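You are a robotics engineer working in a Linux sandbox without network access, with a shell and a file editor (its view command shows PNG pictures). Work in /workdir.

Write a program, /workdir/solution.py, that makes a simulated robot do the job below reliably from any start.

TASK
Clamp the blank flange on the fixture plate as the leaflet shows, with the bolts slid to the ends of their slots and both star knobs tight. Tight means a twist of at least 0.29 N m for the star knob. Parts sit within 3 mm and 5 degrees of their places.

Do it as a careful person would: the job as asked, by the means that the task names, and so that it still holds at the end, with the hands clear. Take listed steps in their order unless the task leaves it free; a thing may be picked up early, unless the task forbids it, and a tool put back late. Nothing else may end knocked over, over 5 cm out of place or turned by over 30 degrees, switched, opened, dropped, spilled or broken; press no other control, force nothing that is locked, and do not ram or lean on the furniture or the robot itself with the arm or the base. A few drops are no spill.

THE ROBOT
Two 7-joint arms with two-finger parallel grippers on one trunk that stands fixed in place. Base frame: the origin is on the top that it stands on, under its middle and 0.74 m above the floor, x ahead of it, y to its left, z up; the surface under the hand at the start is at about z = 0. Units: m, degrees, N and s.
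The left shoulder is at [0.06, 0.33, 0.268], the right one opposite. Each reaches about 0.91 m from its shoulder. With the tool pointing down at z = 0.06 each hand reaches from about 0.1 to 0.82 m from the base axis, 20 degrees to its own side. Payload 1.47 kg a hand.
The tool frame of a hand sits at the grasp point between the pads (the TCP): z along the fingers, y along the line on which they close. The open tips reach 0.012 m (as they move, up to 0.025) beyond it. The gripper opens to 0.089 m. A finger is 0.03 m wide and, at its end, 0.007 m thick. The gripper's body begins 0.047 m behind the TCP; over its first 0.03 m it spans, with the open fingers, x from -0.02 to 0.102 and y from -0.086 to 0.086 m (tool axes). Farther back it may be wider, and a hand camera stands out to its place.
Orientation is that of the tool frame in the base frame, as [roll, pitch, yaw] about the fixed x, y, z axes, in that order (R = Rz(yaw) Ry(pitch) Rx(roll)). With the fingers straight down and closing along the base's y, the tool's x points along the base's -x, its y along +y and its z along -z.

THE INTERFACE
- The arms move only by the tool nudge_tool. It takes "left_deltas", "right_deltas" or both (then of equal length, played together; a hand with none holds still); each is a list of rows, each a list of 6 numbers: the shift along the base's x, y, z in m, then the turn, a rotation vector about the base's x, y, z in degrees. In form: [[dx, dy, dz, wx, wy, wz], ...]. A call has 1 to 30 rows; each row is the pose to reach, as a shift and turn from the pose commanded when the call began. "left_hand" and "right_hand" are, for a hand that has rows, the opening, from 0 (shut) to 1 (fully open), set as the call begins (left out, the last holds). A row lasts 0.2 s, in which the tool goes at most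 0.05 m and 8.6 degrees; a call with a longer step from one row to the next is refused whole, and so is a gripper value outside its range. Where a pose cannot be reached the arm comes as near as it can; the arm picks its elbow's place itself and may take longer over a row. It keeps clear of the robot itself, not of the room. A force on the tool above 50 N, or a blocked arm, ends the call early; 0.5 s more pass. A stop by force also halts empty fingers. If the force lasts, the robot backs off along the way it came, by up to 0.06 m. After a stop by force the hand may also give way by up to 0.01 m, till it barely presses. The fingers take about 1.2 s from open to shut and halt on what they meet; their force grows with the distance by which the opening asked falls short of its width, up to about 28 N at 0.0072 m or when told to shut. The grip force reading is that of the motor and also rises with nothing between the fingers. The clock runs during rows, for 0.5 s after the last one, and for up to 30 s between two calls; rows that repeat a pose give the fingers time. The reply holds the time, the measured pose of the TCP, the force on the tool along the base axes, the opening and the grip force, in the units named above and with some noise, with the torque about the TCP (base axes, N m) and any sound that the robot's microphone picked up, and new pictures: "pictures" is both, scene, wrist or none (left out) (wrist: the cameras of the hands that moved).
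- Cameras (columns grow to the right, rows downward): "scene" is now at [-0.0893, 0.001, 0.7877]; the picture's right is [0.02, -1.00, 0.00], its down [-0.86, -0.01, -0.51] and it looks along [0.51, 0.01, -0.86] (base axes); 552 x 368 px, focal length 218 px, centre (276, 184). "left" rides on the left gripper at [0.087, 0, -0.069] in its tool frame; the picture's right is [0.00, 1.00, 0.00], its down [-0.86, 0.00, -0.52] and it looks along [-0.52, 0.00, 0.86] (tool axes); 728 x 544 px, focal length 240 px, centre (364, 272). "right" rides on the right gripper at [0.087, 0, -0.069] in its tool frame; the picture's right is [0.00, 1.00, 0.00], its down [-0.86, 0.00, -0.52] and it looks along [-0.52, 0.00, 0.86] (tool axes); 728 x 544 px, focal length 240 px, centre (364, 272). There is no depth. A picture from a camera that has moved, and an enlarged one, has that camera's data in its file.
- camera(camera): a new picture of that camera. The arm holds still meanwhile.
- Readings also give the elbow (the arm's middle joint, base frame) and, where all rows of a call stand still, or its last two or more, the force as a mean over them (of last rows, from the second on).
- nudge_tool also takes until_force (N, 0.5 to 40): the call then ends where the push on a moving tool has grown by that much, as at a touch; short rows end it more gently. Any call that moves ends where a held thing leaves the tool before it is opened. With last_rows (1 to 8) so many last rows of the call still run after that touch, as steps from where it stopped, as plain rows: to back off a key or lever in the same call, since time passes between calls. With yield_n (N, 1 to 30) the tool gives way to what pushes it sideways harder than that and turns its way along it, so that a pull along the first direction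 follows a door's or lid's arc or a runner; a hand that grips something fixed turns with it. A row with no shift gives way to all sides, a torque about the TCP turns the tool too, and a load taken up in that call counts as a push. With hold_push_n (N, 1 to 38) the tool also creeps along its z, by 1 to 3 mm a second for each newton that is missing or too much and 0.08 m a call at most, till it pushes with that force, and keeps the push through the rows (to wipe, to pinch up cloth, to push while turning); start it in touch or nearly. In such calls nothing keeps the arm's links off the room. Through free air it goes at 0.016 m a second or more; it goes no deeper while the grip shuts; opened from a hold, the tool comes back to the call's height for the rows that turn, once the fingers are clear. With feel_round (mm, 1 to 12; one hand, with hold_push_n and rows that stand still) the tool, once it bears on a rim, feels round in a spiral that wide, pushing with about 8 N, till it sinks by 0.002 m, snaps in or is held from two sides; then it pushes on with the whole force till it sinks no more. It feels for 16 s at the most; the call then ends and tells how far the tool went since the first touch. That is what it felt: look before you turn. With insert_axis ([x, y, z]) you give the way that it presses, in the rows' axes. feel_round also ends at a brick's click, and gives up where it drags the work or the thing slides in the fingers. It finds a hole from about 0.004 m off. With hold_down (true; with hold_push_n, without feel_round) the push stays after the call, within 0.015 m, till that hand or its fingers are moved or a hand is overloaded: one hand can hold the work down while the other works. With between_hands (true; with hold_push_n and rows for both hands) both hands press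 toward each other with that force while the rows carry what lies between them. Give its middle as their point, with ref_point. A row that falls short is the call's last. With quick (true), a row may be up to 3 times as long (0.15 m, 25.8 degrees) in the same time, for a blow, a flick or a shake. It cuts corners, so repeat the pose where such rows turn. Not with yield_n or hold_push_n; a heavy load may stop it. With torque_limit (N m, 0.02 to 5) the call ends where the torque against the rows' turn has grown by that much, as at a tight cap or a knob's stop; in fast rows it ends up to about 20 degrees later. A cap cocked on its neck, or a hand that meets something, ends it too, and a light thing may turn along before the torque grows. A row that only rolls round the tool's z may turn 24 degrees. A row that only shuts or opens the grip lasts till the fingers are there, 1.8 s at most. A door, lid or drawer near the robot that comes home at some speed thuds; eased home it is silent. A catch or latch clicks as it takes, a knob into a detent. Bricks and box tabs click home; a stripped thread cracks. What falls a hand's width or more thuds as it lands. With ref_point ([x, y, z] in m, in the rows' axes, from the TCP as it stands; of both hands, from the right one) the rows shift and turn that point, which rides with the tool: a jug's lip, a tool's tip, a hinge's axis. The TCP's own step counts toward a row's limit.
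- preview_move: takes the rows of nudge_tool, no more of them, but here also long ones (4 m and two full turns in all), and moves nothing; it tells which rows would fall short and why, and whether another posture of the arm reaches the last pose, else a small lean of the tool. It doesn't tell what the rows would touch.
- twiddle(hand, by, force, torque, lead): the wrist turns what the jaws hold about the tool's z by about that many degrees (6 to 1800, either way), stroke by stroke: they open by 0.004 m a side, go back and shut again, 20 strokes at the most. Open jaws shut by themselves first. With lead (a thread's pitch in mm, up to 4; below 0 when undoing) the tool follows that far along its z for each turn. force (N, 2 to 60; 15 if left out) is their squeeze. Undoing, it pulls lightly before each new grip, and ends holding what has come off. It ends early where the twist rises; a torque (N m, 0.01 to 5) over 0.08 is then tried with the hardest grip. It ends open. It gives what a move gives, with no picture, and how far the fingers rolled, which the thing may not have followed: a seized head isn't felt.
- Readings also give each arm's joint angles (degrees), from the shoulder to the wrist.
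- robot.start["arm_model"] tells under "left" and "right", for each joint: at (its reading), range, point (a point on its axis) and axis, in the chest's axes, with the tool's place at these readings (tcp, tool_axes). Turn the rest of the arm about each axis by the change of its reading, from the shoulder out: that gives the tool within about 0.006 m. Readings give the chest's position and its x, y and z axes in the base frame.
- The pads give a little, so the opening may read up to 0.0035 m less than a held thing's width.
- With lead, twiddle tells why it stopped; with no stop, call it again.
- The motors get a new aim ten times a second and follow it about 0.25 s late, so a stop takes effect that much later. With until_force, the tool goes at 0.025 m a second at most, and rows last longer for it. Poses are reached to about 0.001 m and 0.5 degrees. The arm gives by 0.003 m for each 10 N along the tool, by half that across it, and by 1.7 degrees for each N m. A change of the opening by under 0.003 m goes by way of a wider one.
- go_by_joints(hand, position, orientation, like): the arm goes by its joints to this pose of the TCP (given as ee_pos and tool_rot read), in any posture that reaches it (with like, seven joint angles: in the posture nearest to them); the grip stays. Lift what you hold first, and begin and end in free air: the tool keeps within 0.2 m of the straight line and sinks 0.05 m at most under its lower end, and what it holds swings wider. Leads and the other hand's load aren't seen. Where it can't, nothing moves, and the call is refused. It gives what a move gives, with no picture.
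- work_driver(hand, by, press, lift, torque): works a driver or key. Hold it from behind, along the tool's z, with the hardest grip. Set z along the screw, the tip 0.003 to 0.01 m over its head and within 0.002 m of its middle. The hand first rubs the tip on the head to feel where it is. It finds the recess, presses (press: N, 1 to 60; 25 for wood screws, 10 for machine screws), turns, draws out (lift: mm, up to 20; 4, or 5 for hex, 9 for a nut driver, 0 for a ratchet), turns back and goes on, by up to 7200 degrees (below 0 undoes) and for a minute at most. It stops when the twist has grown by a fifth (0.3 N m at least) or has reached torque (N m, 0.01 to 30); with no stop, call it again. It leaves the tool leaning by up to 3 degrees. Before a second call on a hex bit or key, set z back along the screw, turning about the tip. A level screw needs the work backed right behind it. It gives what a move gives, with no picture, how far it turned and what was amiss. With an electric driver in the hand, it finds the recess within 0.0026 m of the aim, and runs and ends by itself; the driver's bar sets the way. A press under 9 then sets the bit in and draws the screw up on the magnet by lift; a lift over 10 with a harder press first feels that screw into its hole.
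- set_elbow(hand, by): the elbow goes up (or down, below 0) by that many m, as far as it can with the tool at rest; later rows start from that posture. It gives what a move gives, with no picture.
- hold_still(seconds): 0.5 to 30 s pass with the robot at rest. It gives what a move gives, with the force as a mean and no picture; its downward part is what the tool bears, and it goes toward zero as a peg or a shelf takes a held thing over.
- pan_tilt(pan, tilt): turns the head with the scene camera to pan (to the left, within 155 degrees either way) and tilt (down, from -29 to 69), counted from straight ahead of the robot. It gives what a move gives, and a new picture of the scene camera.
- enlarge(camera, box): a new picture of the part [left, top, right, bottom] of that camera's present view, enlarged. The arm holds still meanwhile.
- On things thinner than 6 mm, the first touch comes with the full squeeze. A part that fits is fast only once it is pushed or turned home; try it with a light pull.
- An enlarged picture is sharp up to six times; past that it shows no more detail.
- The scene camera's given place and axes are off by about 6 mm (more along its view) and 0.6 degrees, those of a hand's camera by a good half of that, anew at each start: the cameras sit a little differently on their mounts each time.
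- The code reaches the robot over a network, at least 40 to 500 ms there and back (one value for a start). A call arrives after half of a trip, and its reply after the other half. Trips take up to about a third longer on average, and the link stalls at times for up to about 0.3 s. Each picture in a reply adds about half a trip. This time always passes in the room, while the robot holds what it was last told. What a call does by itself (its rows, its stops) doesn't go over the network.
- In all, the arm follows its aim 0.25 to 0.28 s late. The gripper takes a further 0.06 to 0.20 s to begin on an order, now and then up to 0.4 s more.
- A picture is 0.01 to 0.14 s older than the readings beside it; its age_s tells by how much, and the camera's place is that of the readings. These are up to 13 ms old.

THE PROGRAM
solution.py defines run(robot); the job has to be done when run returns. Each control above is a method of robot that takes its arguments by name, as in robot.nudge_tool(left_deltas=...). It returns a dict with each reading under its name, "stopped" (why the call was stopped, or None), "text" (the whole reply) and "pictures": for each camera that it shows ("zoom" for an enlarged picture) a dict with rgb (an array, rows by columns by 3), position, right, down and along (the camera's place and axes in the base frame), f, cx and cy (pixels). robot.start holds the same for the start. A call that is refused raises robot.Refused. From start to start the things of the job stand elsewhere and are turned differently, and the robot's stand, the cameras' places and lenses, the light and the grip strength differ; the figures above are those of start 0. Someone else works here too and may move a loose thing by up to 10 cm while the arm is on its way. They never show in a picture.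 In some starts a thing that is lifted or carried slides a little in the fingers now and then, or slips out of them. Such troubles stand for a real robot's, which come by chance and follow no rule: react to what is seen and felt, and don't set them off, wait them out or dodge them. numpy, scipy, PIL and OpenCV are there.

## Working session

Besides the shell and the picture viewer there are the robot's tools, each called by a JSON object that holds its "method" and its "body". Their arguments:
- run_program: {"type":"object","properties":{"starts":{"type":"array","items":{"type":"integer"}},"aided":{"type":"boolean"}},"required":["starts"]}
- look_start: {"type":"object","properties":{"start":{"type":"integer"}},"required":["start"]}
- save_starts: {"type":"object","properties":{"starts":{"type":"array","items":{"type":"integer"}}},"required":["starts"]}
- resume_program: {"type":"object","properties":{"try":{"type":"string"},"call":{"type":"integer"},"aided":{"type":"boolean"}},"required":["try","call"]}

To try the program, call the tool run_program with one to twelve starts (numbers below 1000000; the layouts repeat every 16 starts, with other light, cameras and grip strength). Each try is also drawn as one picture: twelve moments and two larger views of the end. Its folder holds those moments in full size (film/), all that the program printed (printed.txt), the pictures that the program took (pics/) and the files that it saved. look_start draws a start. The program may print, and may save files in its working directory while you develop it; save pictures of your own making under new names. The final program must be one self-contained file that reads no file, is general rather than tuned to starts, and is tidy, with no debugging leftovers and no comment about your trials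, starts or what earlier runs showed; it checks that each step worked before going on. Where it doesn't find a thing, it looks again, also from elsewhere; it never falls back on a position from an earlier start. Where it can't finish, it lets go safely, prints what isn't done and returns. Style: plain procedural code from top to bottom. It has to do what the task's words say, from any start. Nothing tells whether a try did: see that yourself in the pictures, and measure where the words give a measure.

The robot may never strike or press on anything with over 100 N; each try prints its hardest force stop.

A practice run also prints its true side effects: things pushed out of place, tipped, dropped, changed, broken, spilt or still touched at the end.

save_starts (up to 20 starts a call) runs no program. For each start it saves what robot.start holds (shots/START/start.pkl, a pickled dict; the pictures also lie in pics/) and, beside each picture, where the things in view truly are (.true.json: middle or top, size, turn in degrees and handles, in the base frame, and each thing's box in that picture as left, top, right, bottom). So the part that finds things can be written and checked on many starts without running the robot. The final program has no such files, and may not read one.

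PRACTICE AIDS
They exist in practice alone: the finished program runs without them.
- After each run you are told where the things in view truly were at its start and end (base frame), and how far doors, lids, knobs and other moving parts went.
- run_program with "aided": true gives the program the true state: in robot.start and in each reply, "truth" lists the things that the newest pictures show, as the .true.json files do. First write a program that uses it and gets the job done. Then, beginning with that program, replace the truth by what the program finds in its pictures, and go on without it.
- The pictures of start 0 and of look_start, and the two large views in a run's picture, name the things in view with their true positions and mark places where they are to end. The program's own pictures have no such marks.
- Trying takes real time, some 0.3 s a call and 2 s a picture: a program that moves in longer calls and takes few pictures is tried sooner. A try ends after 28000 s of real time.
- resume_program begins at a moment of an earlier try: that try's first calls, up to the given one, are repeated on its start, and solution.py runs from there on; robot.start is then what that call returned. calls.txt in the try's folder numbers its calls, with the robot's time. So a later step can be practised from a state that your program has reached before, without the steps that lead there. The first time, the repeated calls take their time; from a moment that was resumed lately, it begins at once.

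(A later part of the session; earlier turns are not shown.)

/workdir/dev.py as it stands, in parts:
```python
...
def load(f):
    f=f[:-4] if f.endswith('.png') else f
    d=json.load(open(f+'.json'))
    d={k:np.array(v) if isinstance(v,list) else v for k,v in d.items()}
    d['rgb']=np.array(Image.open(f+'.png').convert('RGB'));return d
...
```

View /workdir/pics/m.png

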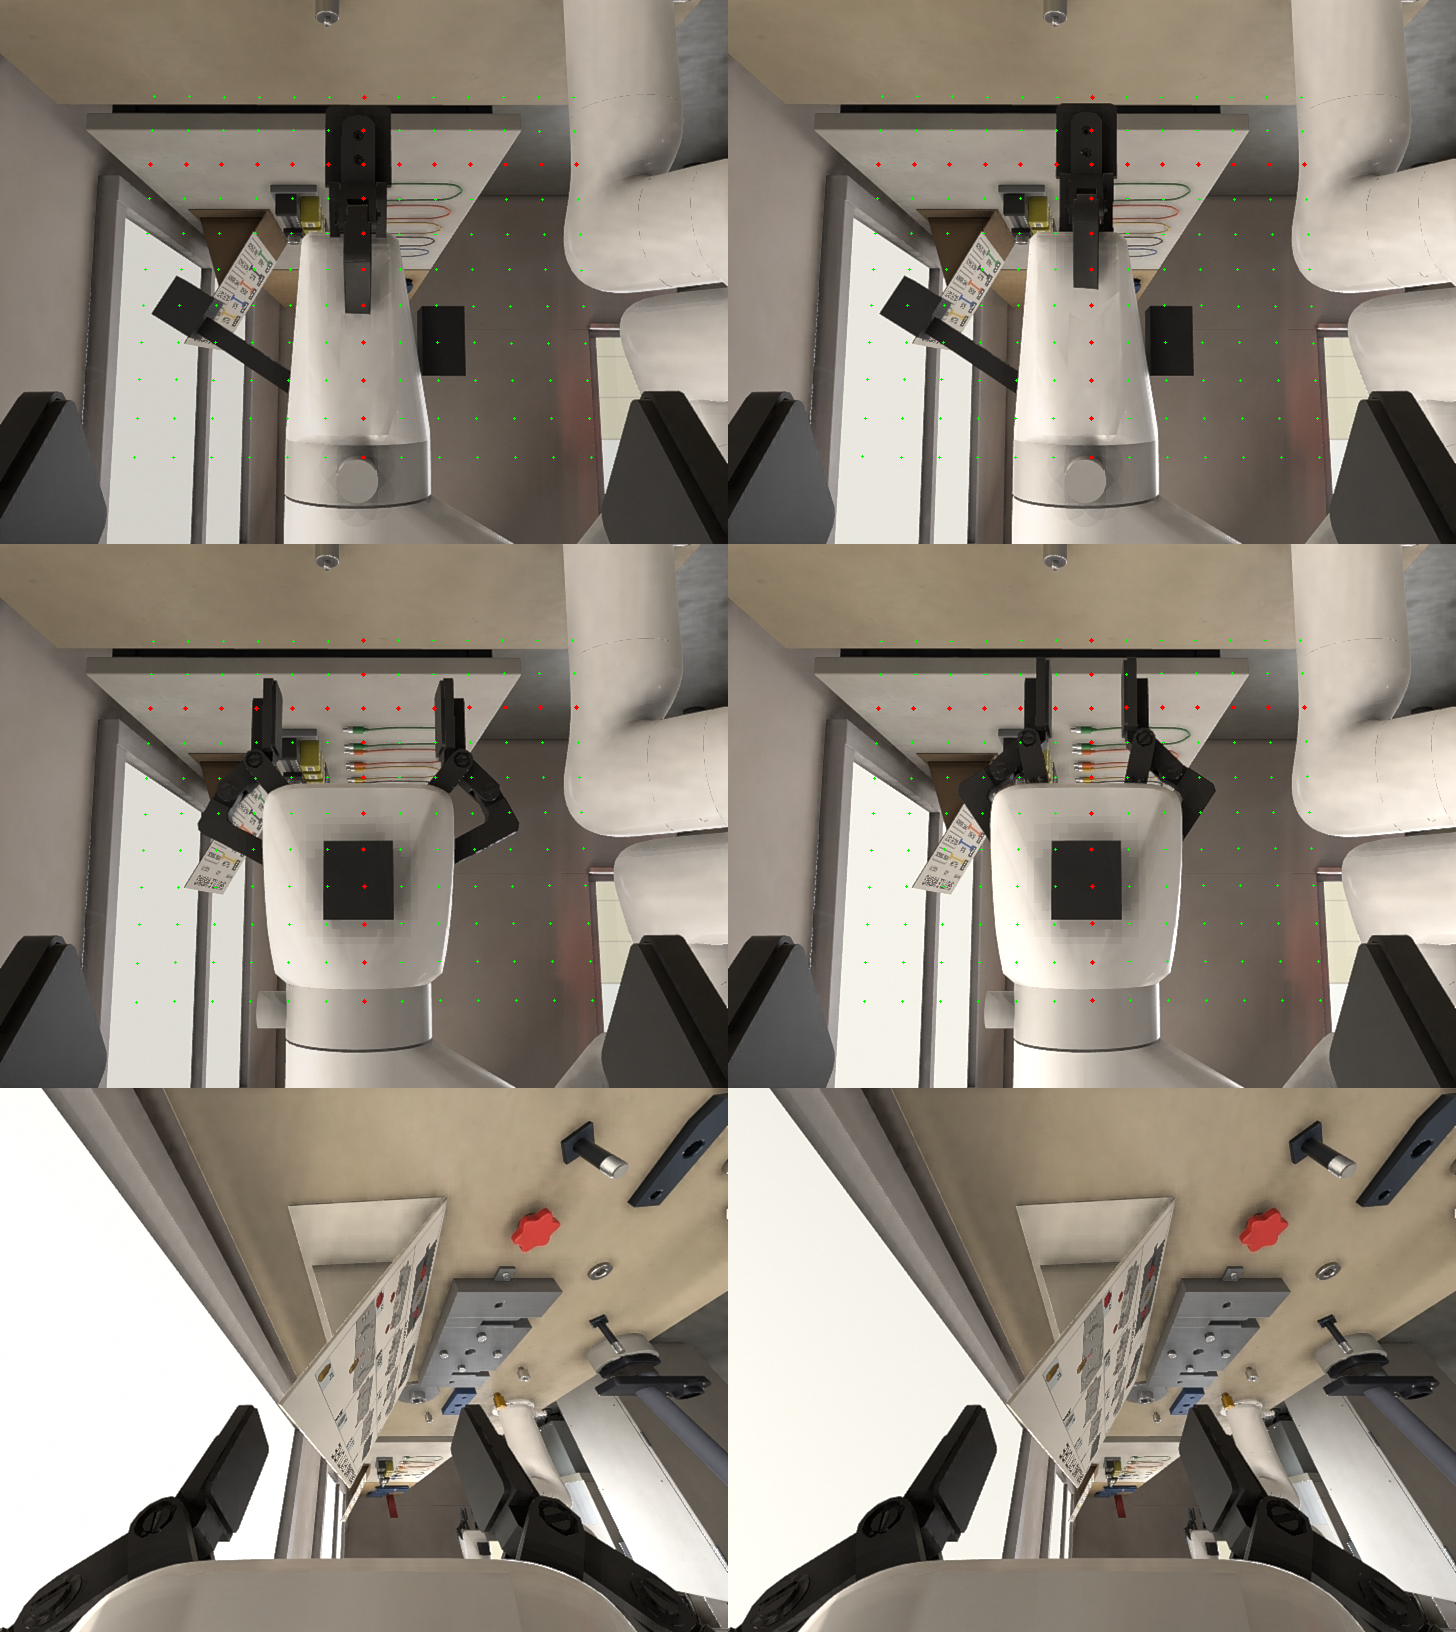

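```bash
cd /workdir && ls && cat src/10_geom.py src/20_model.py src/40_kin.py
```

```text
base.py
cal0.npy
cal0pic.npy
cal0tool.npy
dev.py
devrun.py
fit2.py
fit3.py
fitplate.py
kin0.py
mont.py
pics
runs
shots
solution.py
src
start0
stats.py
t.txt
t1.py
"""Clamps the blank flange on the drilling fixture, in the order of the leaflet."""
import itertools

import cv2
import numpy as np
from scipy import ndimage
from scipy.spatial.transform import Rotation

MM = 0.001
UP = np.array([0.0, 0.0, 1.0])


# ---------------------------------------------------------------- poses (4 x 4 matrices)

def frame(position=(0, 0, 0), turn=(0, 0, 0)):
    """The pose at a position, turned by a rotation vector in degrees."""
    pose = np.eye(4)
    pose[:3, :3] = cv2.Rodrigues(np.radians(np.array(turn, float)))[0]
    pose[:3, 3] = position
    return pose


def apply(pose, points):
    return np.asarray(points, float) @ pose[:3, :3].T + pose[:3, 3]


def inverse(pose):
    return np.linalg.inv(pose)


def turn_of(pose):
    return Rotation.from_matrix(pose[:3, :3]).as_rotvec(degrees=True)


def yaw_of(pose):
    return np.degrees(np.arctan2(pose[1, 0], pose[0, 0]))


def lean_of(pose):
    """Degrees between a pose's z and the upright."""
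    return np.degrees(np.arccos(np.clip(pose[2, 2], -1, 1)))


def wrap(angle, period=360.0):
    return (angle + period / 2) % period - period / 2


def unit(vectors):
    vectors = np.asarray(vectors, float)
    return vectors / (np.linalg.norm(vectors, axis=-1, keepdims=True) + 1e-12)


def shifted(pose, shift):
    return frame(shift) @ pose


def pointing_down(position, yaw):
    """The tool pose with the fingers straight down and the camera on the side of yaw."""
    return frame(position, (0, 0, yaw)) @ frame(turn=(180, 0, 0))


# ---------------------------------------------------------------- shapes of the things (mm)

def circle(radius, x=0.0, y=0.0, corners=36):
    angles = np.arange(corners) * 2 * np.pi / corners
    return np.c_[x + radius * np.cos(angles), y + radius * np.sin(angles)]


def oblong(x0, x1, y0, y1):
    return np.array([[x0, y0], [x1, y0], [x1, y1], [x0, y1]], float)


def solid(outline, z0, z1, colour, taper=1.0):
    """An anticlockwise outline drawn up from z0 to z1, where it is scaled by taper."""
    outline = np.array(outline, float) * MM
    centre = outline.mean(0)
    lower = np.c_[outline, np.full(len(outline), z0 * MM)]
    upper = np.c_[centre + (outline - centre) * taper, np.full(len(outline), z1 * MM)]
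    rim = np.concatenate([np.linspace(a, b, 24, endpoint=False)
                          for a, b in zip(outline, np.roll(outline, -1, 0))]) - centre
    radii = np.interp(np.radians(np.arange(-180, 181)), np.arctan2(rim[:, 1], rim[:, 0]),
                      np.hypot(*rim.T), period=2 * np.pi)
    return dict(lower=lower, upper=upper, centre=centre, radii=radii, z0=z0 * MM, z1=z1 * MM,
                taper=taper, colour=colour)


def turned(profile, colour, x=0.0, y=0.0):
    """A round body from its (radius, height) profile."""
    return [solid(circle(r0, x, y), z0, z1, colour, r1 / r0)
            for (r0, z0), (r1, z1) in zip(profile, profile[1:]) if z1 > z0]


def inside(solids, points, margin=0.0):
    """Which points lie in any of the solids, grown by the margin."""
    found = np.zeros(points.shape[:-1], bool)
    for body in solids:
        z = points[..., 2]
        level = (z > body['z0'] - margin) & (z < body['z1'] + margin) & ~found
        offset = points[level][:, :2] - body['centre']
        angle = np.degrees(np.arctan2(offset[:, 1], offset[:, 0])) + 180.5
        share = np.clip((z[level] - body['z0']) / (body['z1'] - body['z0']), 0, 1)
        radius = body['radii'][angle.astype(int)] * (1 + (body['taper'] - 1) * share)
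        found[level] = np.hypot(*offset.T) < radius + margin
    return found


def shape(solids, marks=(), step=2.0):
    """A model: its solids, and points along its edges with their direction and adjoining faces.

    A mark is a line on a level face, as (points, height, 1 if that face looks up, else -1)."""
    rows = []

    def add_edge(a, b, normal_a, normal_b, crease):
        length = np.linalg.norm(b - a)
        count = max(1, round(length / (step * MM)))
        for share in (np.arange(count) + 0.5) / count:
            rows.append(np.r_[a + (b - a) * share, (b - a) / length, normal_a, normal_b, crease, length / count])

    for body in solids:
        lower, upper = body['lower'], body['upper']
        normals = unit(np.cross(np.roll(lower, -1, 0) - lower, upper - lower))
        for i, normal in enumerate(normals):
            j = (i + 1) % len(lower)
            add_edge(lower[i], lower[j], normal, -UP, True)
            add_edge(upper[i], upper[j], normal, UP, True)
            add_edge(lower[j], upper[j], normal, normals[j], normal @ normals[j] < 0.5)
    for points, z, side in marks:
        points = np.c_[points, np.full(len(points), z)] * MM
            add_edge(a, b, side * UP, side * UP, True)
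    rows = np.array(rows)
    corners = np.concatenate([body[end] for body in solids for end in ('lower', 'upper')])
    low, high = corners.min(0), corners.max(0)
    return dict(solids=solids, points=rows[:, :3], tangents=rows[:, 3:6], normal_a=rows[:, 6:9],
                normal_b=rows[:, 9:12], crease=rows[:, 12] > 0, length=rows[:, 13], corners=corners,
                middle=(low + high) / 2, radius=np.linalg.norm(corners - (low + high) / 2, axis=1).max())


def hole(radius, z, x=0.0, y=0.0, side=1):
    points = circle(radius, x, y, 24)
    return np.r_[points, points[:1]], z, side


# ---------------------------------------------------------------- the arms

def about(axis, degrees):
    """Rotation matrices about the y (1) or z (2) axis, for any array of angles."""
    i, j = (axis + 1) % 3, (axis + 2) % 3
    angle = np.radians(degrees)
    matrix = np.zeros(np.shape(angle) + (3, 3))
    matrix[..., axis, axis] = 1
    matrix[..., i, i] = matrix[..., j, j] = np.cos(angle)
    matrix[..., j, i], matrix[..., i, j] = np.sin(angle), -np.sin(angle)
    return matrix


def arm_model(start, hand):
    """An arm's links as they lie with all joints at zero, where the axes are z and y in turn."""
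    given = start['arm_model'][hand]
    pose, points, signs = frame(start['chest position']), [], []
    for point, axis, angle in zip(np.array(given['point']), unit(given['axis']), given['at']):
        points.append(apply(pose, point))
        signs.append(np.sign((pose[:3, :3] @ axis).sum()))
        pose = pose @ frame(point) @ frame(turn=-angle * axis) @ frame(-point)
    return dict(shoulder=points[0], upper=points[3] - points[0], fore=points[4] - points[3],
                hand=apply(pose, given['tcp']) - points[4], signs=np.array(signs), limits=np.array(given['range']))


def arm_chain(arm, joints):
    """Shoulder, elbow, wrist and the tool's pose at joint angles (one set or an array of them)."""
    angles = np.asarray(joints) * arm['signs']
    links = list(itertools.accumulate((about(2 - i % 2, angles[..., i]) for i in range(7)), np.matmul))
    elbow = arm['shoulder'] + links[2] @ arm['upper']
    wrist = elbow + links[3] @ arm['fore']
    tool = np.tile(np.eye(4), angles.shape[:-1] + (1, 1))
    tool[..., :3, :3], tool[..., :3, 3] = links[6] @ about(2, 180), wrist + links[5] @ arm['hand']
    return elbow, wrist, tool


def postures(arm, pose):
    """Joint angles that reach a tool pose within the limits, one row for each posture."""
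    last = np.tile(np.arange(-160.0, 161, 4), 2)
    branch = np.repeat([1, -1], len(last) // 2)[:, None]
    hand = pose[:3, :3] @ about(2, -last - 180)
    wrist = pose[:3, 3] - hand @ arm['hand'] - arm['shoulder']
    upper, fore = np.linalg.norm(arm['upper']), np.linalg.norm(arm['fore'])
    with np.errstate(invalid='ignore'):
        bend = np.arccos(((wrist ** 2).sum(1) - upper ** 2 - fore ** 2) / (2 * upper * fore))
        bend = np.degrees(bend + np.arctan2(*arm['upper'][::2]) - np.arctan2(*arm['fore'][::2]))
        local = arm['upper'] @ about(1, bend) + arm['fore']
        level = wrist - hand[..., 1] * (wrist * hand[..., 1]).sum(1, keepdims=True)
        cosine = local[:, 2:] / np.linalg.norm(level, axis=1, keepdims=True)
        z = unit(level) * cosine + branch * np.cross(hand[..., 1], unit(level)) * np.sqrt(1 - cosine ** 2)
    x = unit(wrist - z * local[:, 2:]) * np.sign(local[:, :1])
    forearm = np.stack([x, np.cross(z, x), z], axis=2)
    top, end = forearm @ about(1, -bend), forearm.transpose(0, 2, 1) @ hand
    rows = []
    for side in (1, -1):
        angles = np.degrees([np.arctan2(side * top[:, 1, 2], side * top[:, 0, 2]), side * np.arccos(top[:, 2, 2].clip(-1, 1)),
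                             np.arctan2(side * top[:, 2, 1], -side * top[:, 2, 0]),
                             np.arctan2(-end[:, 0, 1], end[:, 1, 1]), np.arctan2(-end[:, 2, 0], end[:, 2, 2])])
        rows.append(np.c_[angles[:3].T, bend, angles[3:].T, last] * arm['signs'])
    rows = np.concatenate(rows)
    return rows[((rows > arm['limits'][:, 0] + 3) & (rows < arm['limits'][:, 1] - 3)).all(1)]
```

```bash
cd /workdir && cat dev.py fitplate.py devrun.py mont.py; cat solution.py | head -80
```

```text
import json,numpy as np,glob
from PIL import Image
np.set_printoptions(precision=4,suppress=True,linewidth=170)
def load(f):
    f=f[:-4] if f.endswith('.png') else f
    d=json.load(open(f+'.json'))
    d={k:np.array(v) if isinstance(v,list) else v for k,v in d.items()}
    d['rgb']=np.array(Image.open(f+'.png').convert('RGB'));return d
def ray(p,u,v): return p['along']+p['right']*(u-p['cx'])/p['f']+p['down']*(v-p['cy'])/p['f']
def back(p,u,v,z):
    d=ray(p,u,v);return p['position']+d*(z-p['position'][2])/d[2]
from dev import *
exec(open('src/10_geom.py').read()); exec(open('src/20_model.py').read())
from scipy.optimize import least_squares
def view(p):
    T=np.eye(4);T[:3,:3]=np.c_[p['right'],p['down'],p['along']];T[:3,3]=p['position']
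    U,_,V=np.linalg.svd(T[:3,:3]);T[:3,:3]=U@V
    return dict(pose=T,f=p['f'],c=np.array([p['cx'],p['cy']])-0.5,img=cv2.GaussianBlur(np.sqrt(p['rgb'].astype(np.float32)),(0,0),0.7),rgb=p['rgb'])
def project(v,P):
    Q=apply(inverse(v['pose']),P); return Q[...,:2]/np.maximum(Q[...,2:],1e-3)*v['f']+v['c']
def visible(model,pose,v):
    eye=apply(inverse(pose),v['pose'][:3,3]); rays=unit(eye-model['points'])
    fa=(rays*model['normal_a']).sum(1)>0; fb=(rays*model['normal_b']).sum(1)>0
    i=np.flatnonzero((fa!=fb)|(fa&model['crease']))
    t=np.geomspace(0.0008,0.07,28)
    i=i[~inside(model['solids'],model['points'][i,None]+rays[i,None]*t[:,None],-0.0002).any(1)]
    return i
def measure(v,P,Tn,reach):
    uv=project(v,P);t=unit(project(v,P+Tn*1e-4)-uv);n=np.c_[-t[:,1],t[:,0]]
    s=np.arange(-reach-1,reach+1.01,0.5)
    prof=0
    for k in (-1.5,0,1.5):
        g=(uv[:,None]+n[:,None]*s[:,None]+t[:,None]*k).astype(np.float32)
        prof=prof+cv2.remap(v['img'],g[...,0],g[...,1],cv2.INTER_LINEAR,borderMode=cv2.BORDER_REPLICATE)/3
    d=np.linalg.norm(prof[:,2:]-prof[:,:-2],axis=2);s=s[1:-1]
    sc=d*np.exp(-0.5*(s/(0.8*reach))**2)
    pk=np.zeros_like(d,bool);pk[:,1:-1]=(d[:,1:-1]>=d[:,2:])&(d[:,1:-1]>d[:,:-2])
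    j=np.clip((sc*pk).argmax(1),1,len(s)-2);r=np.arange(len(j))
    a,b,c=d[r,j-1],d[r,j],d[r,j+1]
    off=s[j]+0.5*np.clip(0.5*(a-c)/(a-2*b+c-1e-9),-1,1)
    h,w=v['img'].shape[:2]
    ok=pk[r,j]&(b>0.15)&(uv>4).all(1)&(uv[:,0]<w-4)&(uv[:,1]<h-4)
    return uv+n*off[:,None],n,ok
def draw(v,P,name,ok=None,scale=2):
    im=cv2.resize(v['rgb'],None,fx=scale,fy=scale,interpolation=cv2.INTER_CUBIC)
    for k,u in enumerate((project(v,P)+0.5)*scale-0.5):
        cv2.circle(im,(int(round(u[0])),int(round(u[1]))),1,(0,255,0) if ok is None or ok[k] else (255,0,0),-1)
    if name: Image.fromarray(im).save(name)
    return im
def plate(d):
    H=d['H'];marks=[]
    sol=[]
    for s in (-1,1):
        y=s*d['sy']
        marks.append(hole(d['hr'],H,0,s*d['hy']))
        marks.append((np.array([[d['lip'],y-d['si']],[d['end'],y-d['si']],[d['end'],y+d['si']],[d['lip'],y+d['si']]]),H,1))
        for e in (-1,1): marks.append((np.array([[-d['X'],y+e*d['so']],[-54,y+e*d['so']]]),H,1))
    marks.append(hole(d['cr'],H))
    pins=[]
    for x,y in ((1,0),(-1,0),(0,1),(0,-1)):
        marks.append(hole(d['pr'],d['pz'],x*d['pd'],y*d['pd']))
        pins+=turned([(d['pr'],H),(d['pr'],d['pz'])],'m',x*d['pd'],y*d['pd'])
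    X,Y=d['X'],d['Y']
    marks.append((np.array([[-X,d['sy']+d['so']],[-X,Y],[X,Y],[X,-Y],[-X,-Y],[-X,-d['sy']-d['so']]]),H,1))
    marks.append((np.array([[-X,d['sy']-d['so']],[-X,-d['sy']+d['so']]]),H,1))
    return marks
def markpts(marks,counts=None):
    P=[];T=[];C=[];L=[]
    for m,(pts,z,_) in enumerate(marks):
        pts=np.c_[pts,np.full(len(pts),z)]*MM
        for a,b in zip(pts,pts[1:]):
            n=max(1,round(np.linalg.norm(b-a)/0.004)) if counts is None else counts[len(C)]
            C.append(n)
            for s in (np.arange(n)+.5)/n: P.append(a+(b-a)*s);T.append(unit(b-a));L.append(m)
    return np.array(P),np.array(T),C,np.array(L)
if __name__=='__main__':
    Pth='runs/004_start0/pics/'
    V=[view(load(Pth+n)) for n in '006_right 007_zoom 011_right 012_zoom 016_right 017_zoom 020_right 021_zoom 025_right 026_zoom 029_right 030_zoom 034_right 035_zoom'.split()]
    N=[v['pose'].copy() for v in V]
    d=dict(H=32,X=80,Y=158,sy=86,si=7,so=13.5,lip=-49,end=12,hr=7.5,hy=130,cr=11,pr=8,pz=44,pd=55)
    keys=list(d);x=np.r_[np.zeros(6),0.34,0.0705,0.7,0,0,list(d.values())]
    _,_,C,L=markpts(plate(d))
    def setup(x):
        for v,n in zip(V,N): v['pose']=n@frame(x[:3]*MM,x[3:6])
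        P,T,_,_=markpts(plate(dict(zip(keys,x[11:]))),C);F=frame((x[6],x[7],0),(0,0,x[8]))
        return apply(F,P),T@F[:3,:3].T
    def proj(v,P,x):
        uv=project(v,P);r=(uv-v['c'])/v['f']
        return v['c']+r*v['f']*(1+x[9]*0.01+x[10]*0.01*(r**2).sum(1,keepdims=True))
    for it,reach in enumerate((10,8,6,4,3,2,2,2)):
        P,T=setup(x);M=[measure(v,P,T,reach*(v['f']/240)**0.5) for v in V]
        def res(y):
            P,T=setup(y)
            return np.r_[np.concatenate([((proj(v,P,y)-m)*n).sum(1)[ok] for v,(m,n,ok) in zip(V,M)]),(y[11:]-x[11:])*(30 if it<3 else 0.01),y[9:11]*(1000 if it<7 else 0)]
        s=least_squares(res,x,loss='cauchy',f_scale=max(0.4,reach/6),x_scale='jac',max_nfev=12);x=s.x
        print(it,np.median(np.abs(s.fun)),x[:11],{k:round(float(v),2) for k,v in zip(keys,x[11:])})
    P,T=setup(x)
    for v,(m,n,ok) in zip(V,M):
        r=((proj(v,P,x)-m)*n).sum(1)[ok];print(ok.sum(),np.median(np.abs(r)).round(3),end=' | ')
    draw(V[11],P,'pics/a.png',M[11][2]);draw(V[9],P,'pics/b.png',M[9][2])
import pickle
ST={}
LOG=[]
def upd(r):
    ST.update({k:v for k,v in r.items() if k!='pictures'}); return r
def tool(h):
    T=frame(ST[h+'_ee_pos']);T[:3,:3]=Rotation.from_euler('xyz',ST[h+'_tool_rot'],degrees=True).as_matrix();return T
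def best(h,T,flip=None):
    a=arm_model(START[0],h);Q=postures(a,T)
    if flip is not None: Q=Q[(Q[:,5]<0)==flip]
    if not len(Q): return None
    c=np.abs(Q[:,2])+np.abs(Q[:,4])+np.abs(Q[:,0])*.3+np.maximum(0,-Q[:,1]-40)*2
    return Q[c.argmin()]
def gj(robot,h,T,flip=None):
    q=best(h,T,flip)
    if q is None: print('no posture',T[:3,3]);return False
    t=ST['time']
    try:
        r=upd(robot.go_by_joints(hand=h,position=T[:3,3].tolist(),orientation=Rotation.from_matrix(T[:3,:3]).as_euler('xyz',degrees=True).tolist(),like=q.tolist()))
    except robot.Refused as e:
        print('refused',T[:3,3],q.round(),e);return False
    print('gj',h,round(r['time']-t,1),'s err',((tool(h)-T)[:3,3]*1000).round(1),turn_of(tool(h)@inverse(T)).round(1),q.round(),r[h+'_joint angles'],r['stopped'])
    return True
START=[]
MOUNT=np.eye(4);MOUNT[:3,:3]=np.array([[0,1,0],[-0.8569,0,-0.5155],[-0.5155,0,0.8569]]).T;MOUNT[:3,3]=[0.087,0,-0.069]
def shoot(robot,h,tag,point=None,size=None):
    if point is None: p=robot.camera(camera=h)['pictures'][h]
    else:
        c=apply(inverse(tool(h)@MOUNT),point);u=c[:2]/c[2]*240.1+[364,272];w=max(61,size/c[2]*240)
        u=np.clip(u,[w,w*.747],[728-w,544-w*.747])
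        p=robot.enlarge(camera=h,box=[float(u[0]-w),float(u[1]-w*.747),float(u[0]+w),float(u[1]+w*.747)])['pictures']['zoom']
    LOG.append((tag,h,p,tool(h)));pickle.dump(LOG,open('log.pkl','wb'))
def aim(point,yaw,tilt,dist):
    T=pointing_down((0,0,0),yaw)@frame(turn=(0,tilt,0));C=T@MOUNT
    return shifted(T,np.array(point)-C[:3,2]*dist-C[:3,3])
import sys
from PIL import Image, ImageDraw
def mont(files,out,cols=3,w=552):
    ims=[Image.open(f).convert('RGB') for f in files]
    h=int(w*ims[0].size[1]/ims[0].size[0])
    m=Image.new('RGB',(cols*w,h*((len(ims)+cols-1)//cols)))
    for k,(i,f) in enumerate(zip(ims,files)):
        i=i.resize((w,h),Image.LANCZOS); ImageDraw.Draw(i).text((3,3),f.split('/')[-1],fill=(255,255,0))
        m.paste(i,((k%cols)*w,(k//cols)*h))
    m.save(out)
if __name__=='__main__':
    mont(sys.argv[4:],sys.argv[1],int(sys.argv[2]),int(sys.argv[3]))
"""Clamps the blank flange on the drilling fixture, in the order of the leaflet."""
import itertools

import cv2
import numpy as np
from scipy import ndimage
from scipy.spatial.transform import Rotation

MM = 0.001
UP = np.array([0.0, 0.0, 1.0])


# ---------------------------------------------------------------- poses (4 x 4 matrices)

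def frame(position=(0, 0, 0), turn=(0, 0, 0)):
    """The pose at a position, turned by a rotation vector in degrees."""
    pose = np.eye(4)
    pose[:3, :3] = cv2.Rodrigues(np.radians(np.array(turn, float)))[0]
    pose[:3, 3] = position
    return pose


def apply(pose, points):
    return np.asarray(points, float) @ pose[:3, :3].T + pose[:3, 3]


def inverse(pose):
    return np.linalg.inv(pose)


def turn_of(pose):
    return Rotation.from_matrix(pose[:3, :3]).as_rotvec(degrees=True)


def yaw_of(pose):
    return np.degrees(np.arctan2(pose[1, 0], pose[0, 0]))


def lean_of(pose):
    """Degrees between a pose's z and the upright."""
    return np.degrees(np.arccos(np.clip(pose[2, 2], -1, 1)))


def wrap(angle, period=360.0):
    return (angle + period / 2) % period - period / 2


def unit(vectors):
    vectors = np.asarray(vectors, float)
    return vectors / (np.linalg.norm(vectors, axis=-1, keepdims=True) + 1e-12)


def shifted(pose, shift):
    return frame(shift) @ pose


def pointing_down(position, yaw):
    """The tool pose with the fingers straight down and the camera on the side of yaw."""
    return frame(position, (0, 0, yaw)) @ frame(turn=(180, 0, 0))


# ---------------------------------------------------------------- the arms

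def about(axis, degrees):
    """Rotation matrices about the y (1) or z (2) axis, for any array of angles."""
    i, j = (axis + 1) % 3, (axis + 2) % 3
    angle = np.radians(degrees)
    matrix = np.zeros(np.shape(angle) + (3, 3))
    matrix[..., axis, axis] = 1
    matrix[..., i, i] = matrix[..., j, j] = np.cos(angle)
    matrix[..., j, i], matrix[..., i, j] = np.sin(angle), -np.sin(angle)
    return matrix


def arm_model(start, hand):
    """An arm's links as they lie with all joints at zero, where the axes are z and y in turn."""
    given = start['arm_model'][hand]
    pose, points, signs = frame(start['chest position']), [], []
    for point, axis, angle in zip(np.array(given['point']), unit(given['axis']), given['at']):
        points.append(apply(pose, point))
```

View /workdir/start0/pics/000_scene.png

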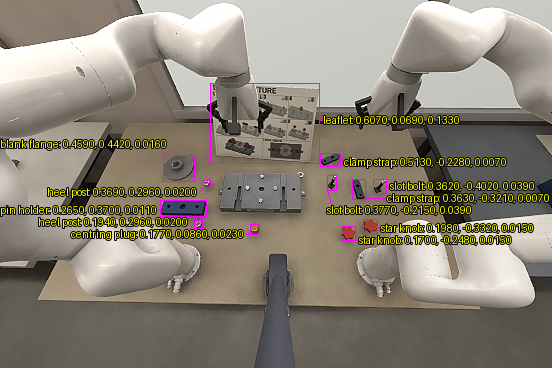

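```bash
cd /workdir && ls runs runs/002_start0/pics runs/004_start0/pics runs/006_start0/pics pics; cat stats.py; cat shots/0/pics/000_scene.true.json | head -60; python3 -c "
import pickle
s=pickle.load(open('shots/0/start.pkl','rb'))
print(s.keys()); print(s['text']); print(s['arm_model']['left'])"
```

```text
pics:
a.png
b.png
leaf.png
m.png
m2.png
parts.png
starts0.png
starts1.png

runs:
002_start0
003_start1
004_start0
005_start0
006_start0
007_start3

runs/002_start0/pics:
000_left.json
000_left.png
000_right.json
000_right.png
000_scene.json
000_scene.png
001_left.json
001_left.png
001_scene.json
001_scene.png
002_zoom.json
002_zoom.png
003_zoom.json
003_zoom.png
004_zoom.json
004_zoom.png
005_zoom.json
005_zoom.png
006_zoom.json
006_zoom.png
007_zoom.json
007_zoom.png
008_zoom.json
008_zoom.png
009_zoom.json
009_zoom.png

runs/004_start0/pics:
000_left.json
000_left.png
000_right.json
000_right.png
000_scene.json
000_scene.png
006_right.json
006_right.png
007_zoom.json
007_zoom.png
011_right.json
011_right.png
012_zoom.json
012_zoom.png
016_right.json
016_right.png
017_zoom.json
017_zoom.png
020_right.json
020_right.png
021_zoom.json
021_zoom.png
025_right.json
025_right.png
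026_zoom.json
026_zoom.png
029_right.json
029_right.png
030_zoom.json
030_zoom.png
034_right.json
034_right.png
035_zoom.json
035_zoom.png
041_right.json
041_right.png
042_zoom.json
042_zoom.png
046_right.json
046_right.png
047_zoom.json
047_zoom.png
053_right.json
053_right.png
054_zoom.json
054_zoom.png
060_right.json
060_right.png
061_zoom.json
061_zoom.png
067_right.json
067_right.png
068_zoom.json
068_zoom.png
074_left.json
074_left.png
075_zoom.json
075_zoom.png
078_left.json
078_left.png
079_zoom.json
079_zoom.png
085_left.json
085_left.png
086_zoom.json
086_zoom.png
092_left.json
092_left.png
093_zoom.json
093_zoom.png

runs/006_start0/pics:
000_left.json
000_left.png
000_right.json
000_right.png
000_scene.json
000_scene.png
005_right.json
005_right.png
006_zoom.json
006_zoom.png
009_right.json
009_right.png
011_zoom.json
011_zoom.png
015_right.json
015_right.png
016_zoom.json
016_zoom.png
019_right.json
019_right.png
020_zoom.json
020_zoom.png
024_right.json
024_right.png
025_zoom.json
025_zoom.png
029_right.json
029_right.png
030_zoom.json
030_zoom.png
034_right.json
034_right.png
035_zoom.json
035_zoom.png
039_right.json
039_right.png
040_zoom.json
040_zoom.png
044_right.json
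044_right.png
045_zoom.json
045_zoom.png
049_right.json
049_right.png
050_zoom.json
050_zoom.png
054_zoom.json
054_zoom.png
057_zoom.json
057_zoom.png
061_zoom.json
061_zoom.png
064_zoom.json
064_zoom.png
068_zoom.json
068_zoom.png
072_zoom.json
072_zoom.png
075_zoom.json
075_zoom.png
079_zoom.json
079_zoom.png
083_zoom.json
083_zoom.png
087_zoom.json
087_zoom.png
091_zoom.json
091_zoom.png
094_zoom.json
094_zoom.png
098_zoom.json
098_zoom.png
101_zoom.json
101_zoom.png
105_zoom.json
105_zoom.png
107_right.json
107_right.png
112_left.json
112_left.png
116_left.json
116_left.png
119_left.json
119_left.png
123_left.json
123_left.png
126_left.json
126_left.png
130_left.json
130_left.png
134_left.json
134_left.png
137_left.json
137_left.png
141_left.json
141_left.png
144_left.json
144_left.png
148_zoom.json
148_zoom.png
151_zoom.json
151_zoom.png
154_zoom.json
154_zoom.png
158_zoom.json
158_zoom.png
161_zoom.json
161_zoom.png
164_zoom.json
164_zoom.png
167_left.json
167_left.png
import json,pickle,numpy as np
import cv2
S=700
img=np.full((4*420,4*520,3),255,np.uint8)
for k in range(16):
    th={}
    for c in ('scene','left','right'):
        for t in json.load(open(f'shots/{k}/pics/000_{c}.true.json'))['things']:
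            th[(t['name'],tuple(t['centre']))]=t
    s=pickle.load(open(f'shots/{k}/start.pkl','rb'))
    print(k,len(th),s['left_tool_rot'],s['right_tool_rot'],s['left_joint angles'],s['right_joint angles'])
    print('   ',' '.join(f"{t['name'].split()[-1]}({t['centre'][0]:.2f},{t['centre'][1]:.2f}{'' if t['tilt']==0 else ' T%d'%t['tilt']})" for t in sorted(th.values(),key=lambda t:t['name'])), [ (t['yaw'],t['size']) for t in th.values() if t['name']=='leaflet'])
    if k<3: print({t['name']:(t['size'],t['foot_top_z']) for t in th.values()})
{"time_s": 0.0, "things": [{"name": "centring plug", "centre": [0.177, 0.086, 0.023], "size": [0.03, 0.03, 0.046], "yaw": 138.0, "tilt": 0, "foot_top_z": [0.0, 0.046], "box": [250, 224, 259, 234]}, {"name": "blank flange", "centre": [0.459, 0.442, 0.016], "size": [0.13, 0.13, 0.032], "yaw": 14.0, "tilt": 0, "foot_top_z": [0.0, 0.032], "box": [163, 155, 194, 181]}, {"name": "heel post", "centre": [0.369, 0.296, 0.02], "size": [0.024, 0.024, 0.04], "yaw": -12.0, "tilt": 0, "foot_top_z": [0.0, 0.04], "box": [203, 180, 210, 187]}, {"name": "slot bolt", "centre": [0.362, -0.402, 0.039], "size": [0.024, 0.024, 0.078], "yaw": -164.0, "tilt": 0, "foot_top_z": [0.0, 0.078], "box": [373, 179, 386, 193]}, {"name": "clamp strap", "centre": [0.513, -0.228, 0.007], "size": [0.089, 0.028, 0.014], "yaw": 117.0, "tilt": 0, "foot_top_z": [0.0, 0.014], "box": [320, 153, 340, 166]}, {"name": "thick washer", "centre": [0.429, -0.09, 0.004], "size": [0.028, 0.028, 0.008], "yaw": -49.0, "tilt": 0, "foot_top_z": [0.0, 0.008]}, {"name": "heel post", "centre": [0.194, 0.296, 0.02], "size": [0.024, 0.024, 0.04], "yaw": -94.0, "tilt": 0, "foot_top_z": [0.0, 0.04], "box": [194, 220, 202, 228]}, {"name": "slot bolt", "centre": [0.377, -0.215, 0.039], "size": [0.024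, 0.024, 0.078], "yaw": 136.0, "tilt": 0, "foot_top_z": [0.0, 0.078], "box": [327, 175, 336, 190]}, {"name": "clamp strap", "centre": [0.363, -0.321, 0.007], "size": [0.089, 0.028, 0.014], "yaw": -175.0, "tilt": 0, "foot_top_z": [0.0, 0.014], "box": [352, 179, 365, 199]}, {"name": "thick washer", "centre": [0.509, -0.327, 0.004], "size": [0.028, 0.028, 0.008], "yaw": 34.0, "tilt": 0, "foot_top_z": [0.0, 0.008]}, {"name": "star knob", "centre": [0.17, -0.248, 0.015], "size": [0.05, 0.045, 0.03], "yaw": 35.0, "tilt": 0, "foot_top_z": [0.0, 0.03], "box": [341, 226, 355, 240]}, {"name": "star knob", "centre": [0.198, -0.332, 0.015], "size": [0.05, 0.045, 0.03], "yaw": -132.0, "tilt": 0, "foot_top_z": [0.0, 0.03], "box": [363, 219, 377, 233]}, {"name": "leaflet", "centre": [0.607, 0.069, 0.133], "size": [0.42, 0.193, 0.265], "yaw": -95.0, "tilt": 0, "foot_top_z": [0.0, 0.265], "box": [210, 83, 319, 163]}, {"name": "pin holder", "centre": [0.265, 0.37, 0.011], "size": [0.16, 0.056, 0.022], "yaw": -90.0, "tilt": 0, "foot_top_z": [0.0, 0.022], "box": [160, 200, 206, 216]}]}dict_keys(['stopped', 'text', 'time', 'left_ee_pos', 'left_tool_rot', 'left_contact_force', 'left_moment', 'left_gripper_width', 'left_gripper_force', 'left_joint angles', 'left_elbow', 'right_ee_pos', 'right_tool_rot', 'right_contact_force', 'right_moment', 'right_gripper_width', 'right_gripper_force', 'right_joint angles', 'right_elbow', 'chest position', 'chest axes', 'head pan, tilt', 'pictures', 'arm_model'])
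time: 0.0
left_ee_pos: [0.3772, 0.1053, 0.3302]
left_tool_rot: [-180.0, 0.0, 180.0]
left_contact_force: [-0.3, -0.1, -0.4]
left_moment: [-0.02, 0.0, 0.01]
left_gripper_width: 0.0889
left_gripper_force: 0.1
left_joint angles: [44.1, -17.7, -7.4, 118.0, -2.3, 79.5, -142.5]
left_elbow: [0.0321, 0.3593, 0.5651]
right_ee_pos: [0.4017, -0.2869, 0.3243]
right_tool_rot: [-180.0, 0.0, -180.0]
right_contact_force: [0.1, 0.1, 0.2]
right_moment: [-0.03, 0.03, 0.01]
right_gripper_width: 0.089
right_gripper_force: 0.1
right_joint angles: [82.6, -50.9, -48.5, 123.3, -35.7, 94.8, -136.3]
right_elbow: [0.0756, -0.541, 0.4787]
chest position: [-0.0001, 0.0001, 0.268]
chest axes: [[1.0, 0.0004, 0.0], [-0.0004, 1.0, 0.0], [0.0, 0.0, 1.0]]
head pan, tilt: [0.8, 59.0]
{'at': [44.11, -17.69, -7.43, 118.03, -2.29, 79.53, -142.53], 'range': [[-175.0, 175.0], [-116.0, 118.0], [-175.0, 175.0], [-3.0, 181.0], [-175.0, 175.0], [-95.0, 178.0], [-175.0, 175.0]], 'point': [[0.06, 0.33, 0.0], [0.06, 0.33, 0.0], [-0.0039, 0.392, 0.2792], [0.0364, 0.3623, 0.295], [0.3169, 0.1514, 0.3089], [0.3169, 0.1514, 0.3089], [0.3772, 0.1052, 0.2119]], 'axis': [[0.0, 0.0, -1.0], [0.6961, 0.718, 0.0], [0.2181, -0.2115, -0.9527], [0.6018, 0.7977, -0.0393], [-0.7807, 0.5979, 0.1817], [0.6081, 0.7939, 0.0], [0.0, 0.0, 1.0]], 'slides': [False, False, False, False, False, False, False], 'tcp': [0.3772, 0.1052, 0.0621], 'tool_axes': [[-1.0, -0.0003, 0.0], [-0.0003, 1.0, 0.0], [0.0, 0.0, -1.0]]}
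```

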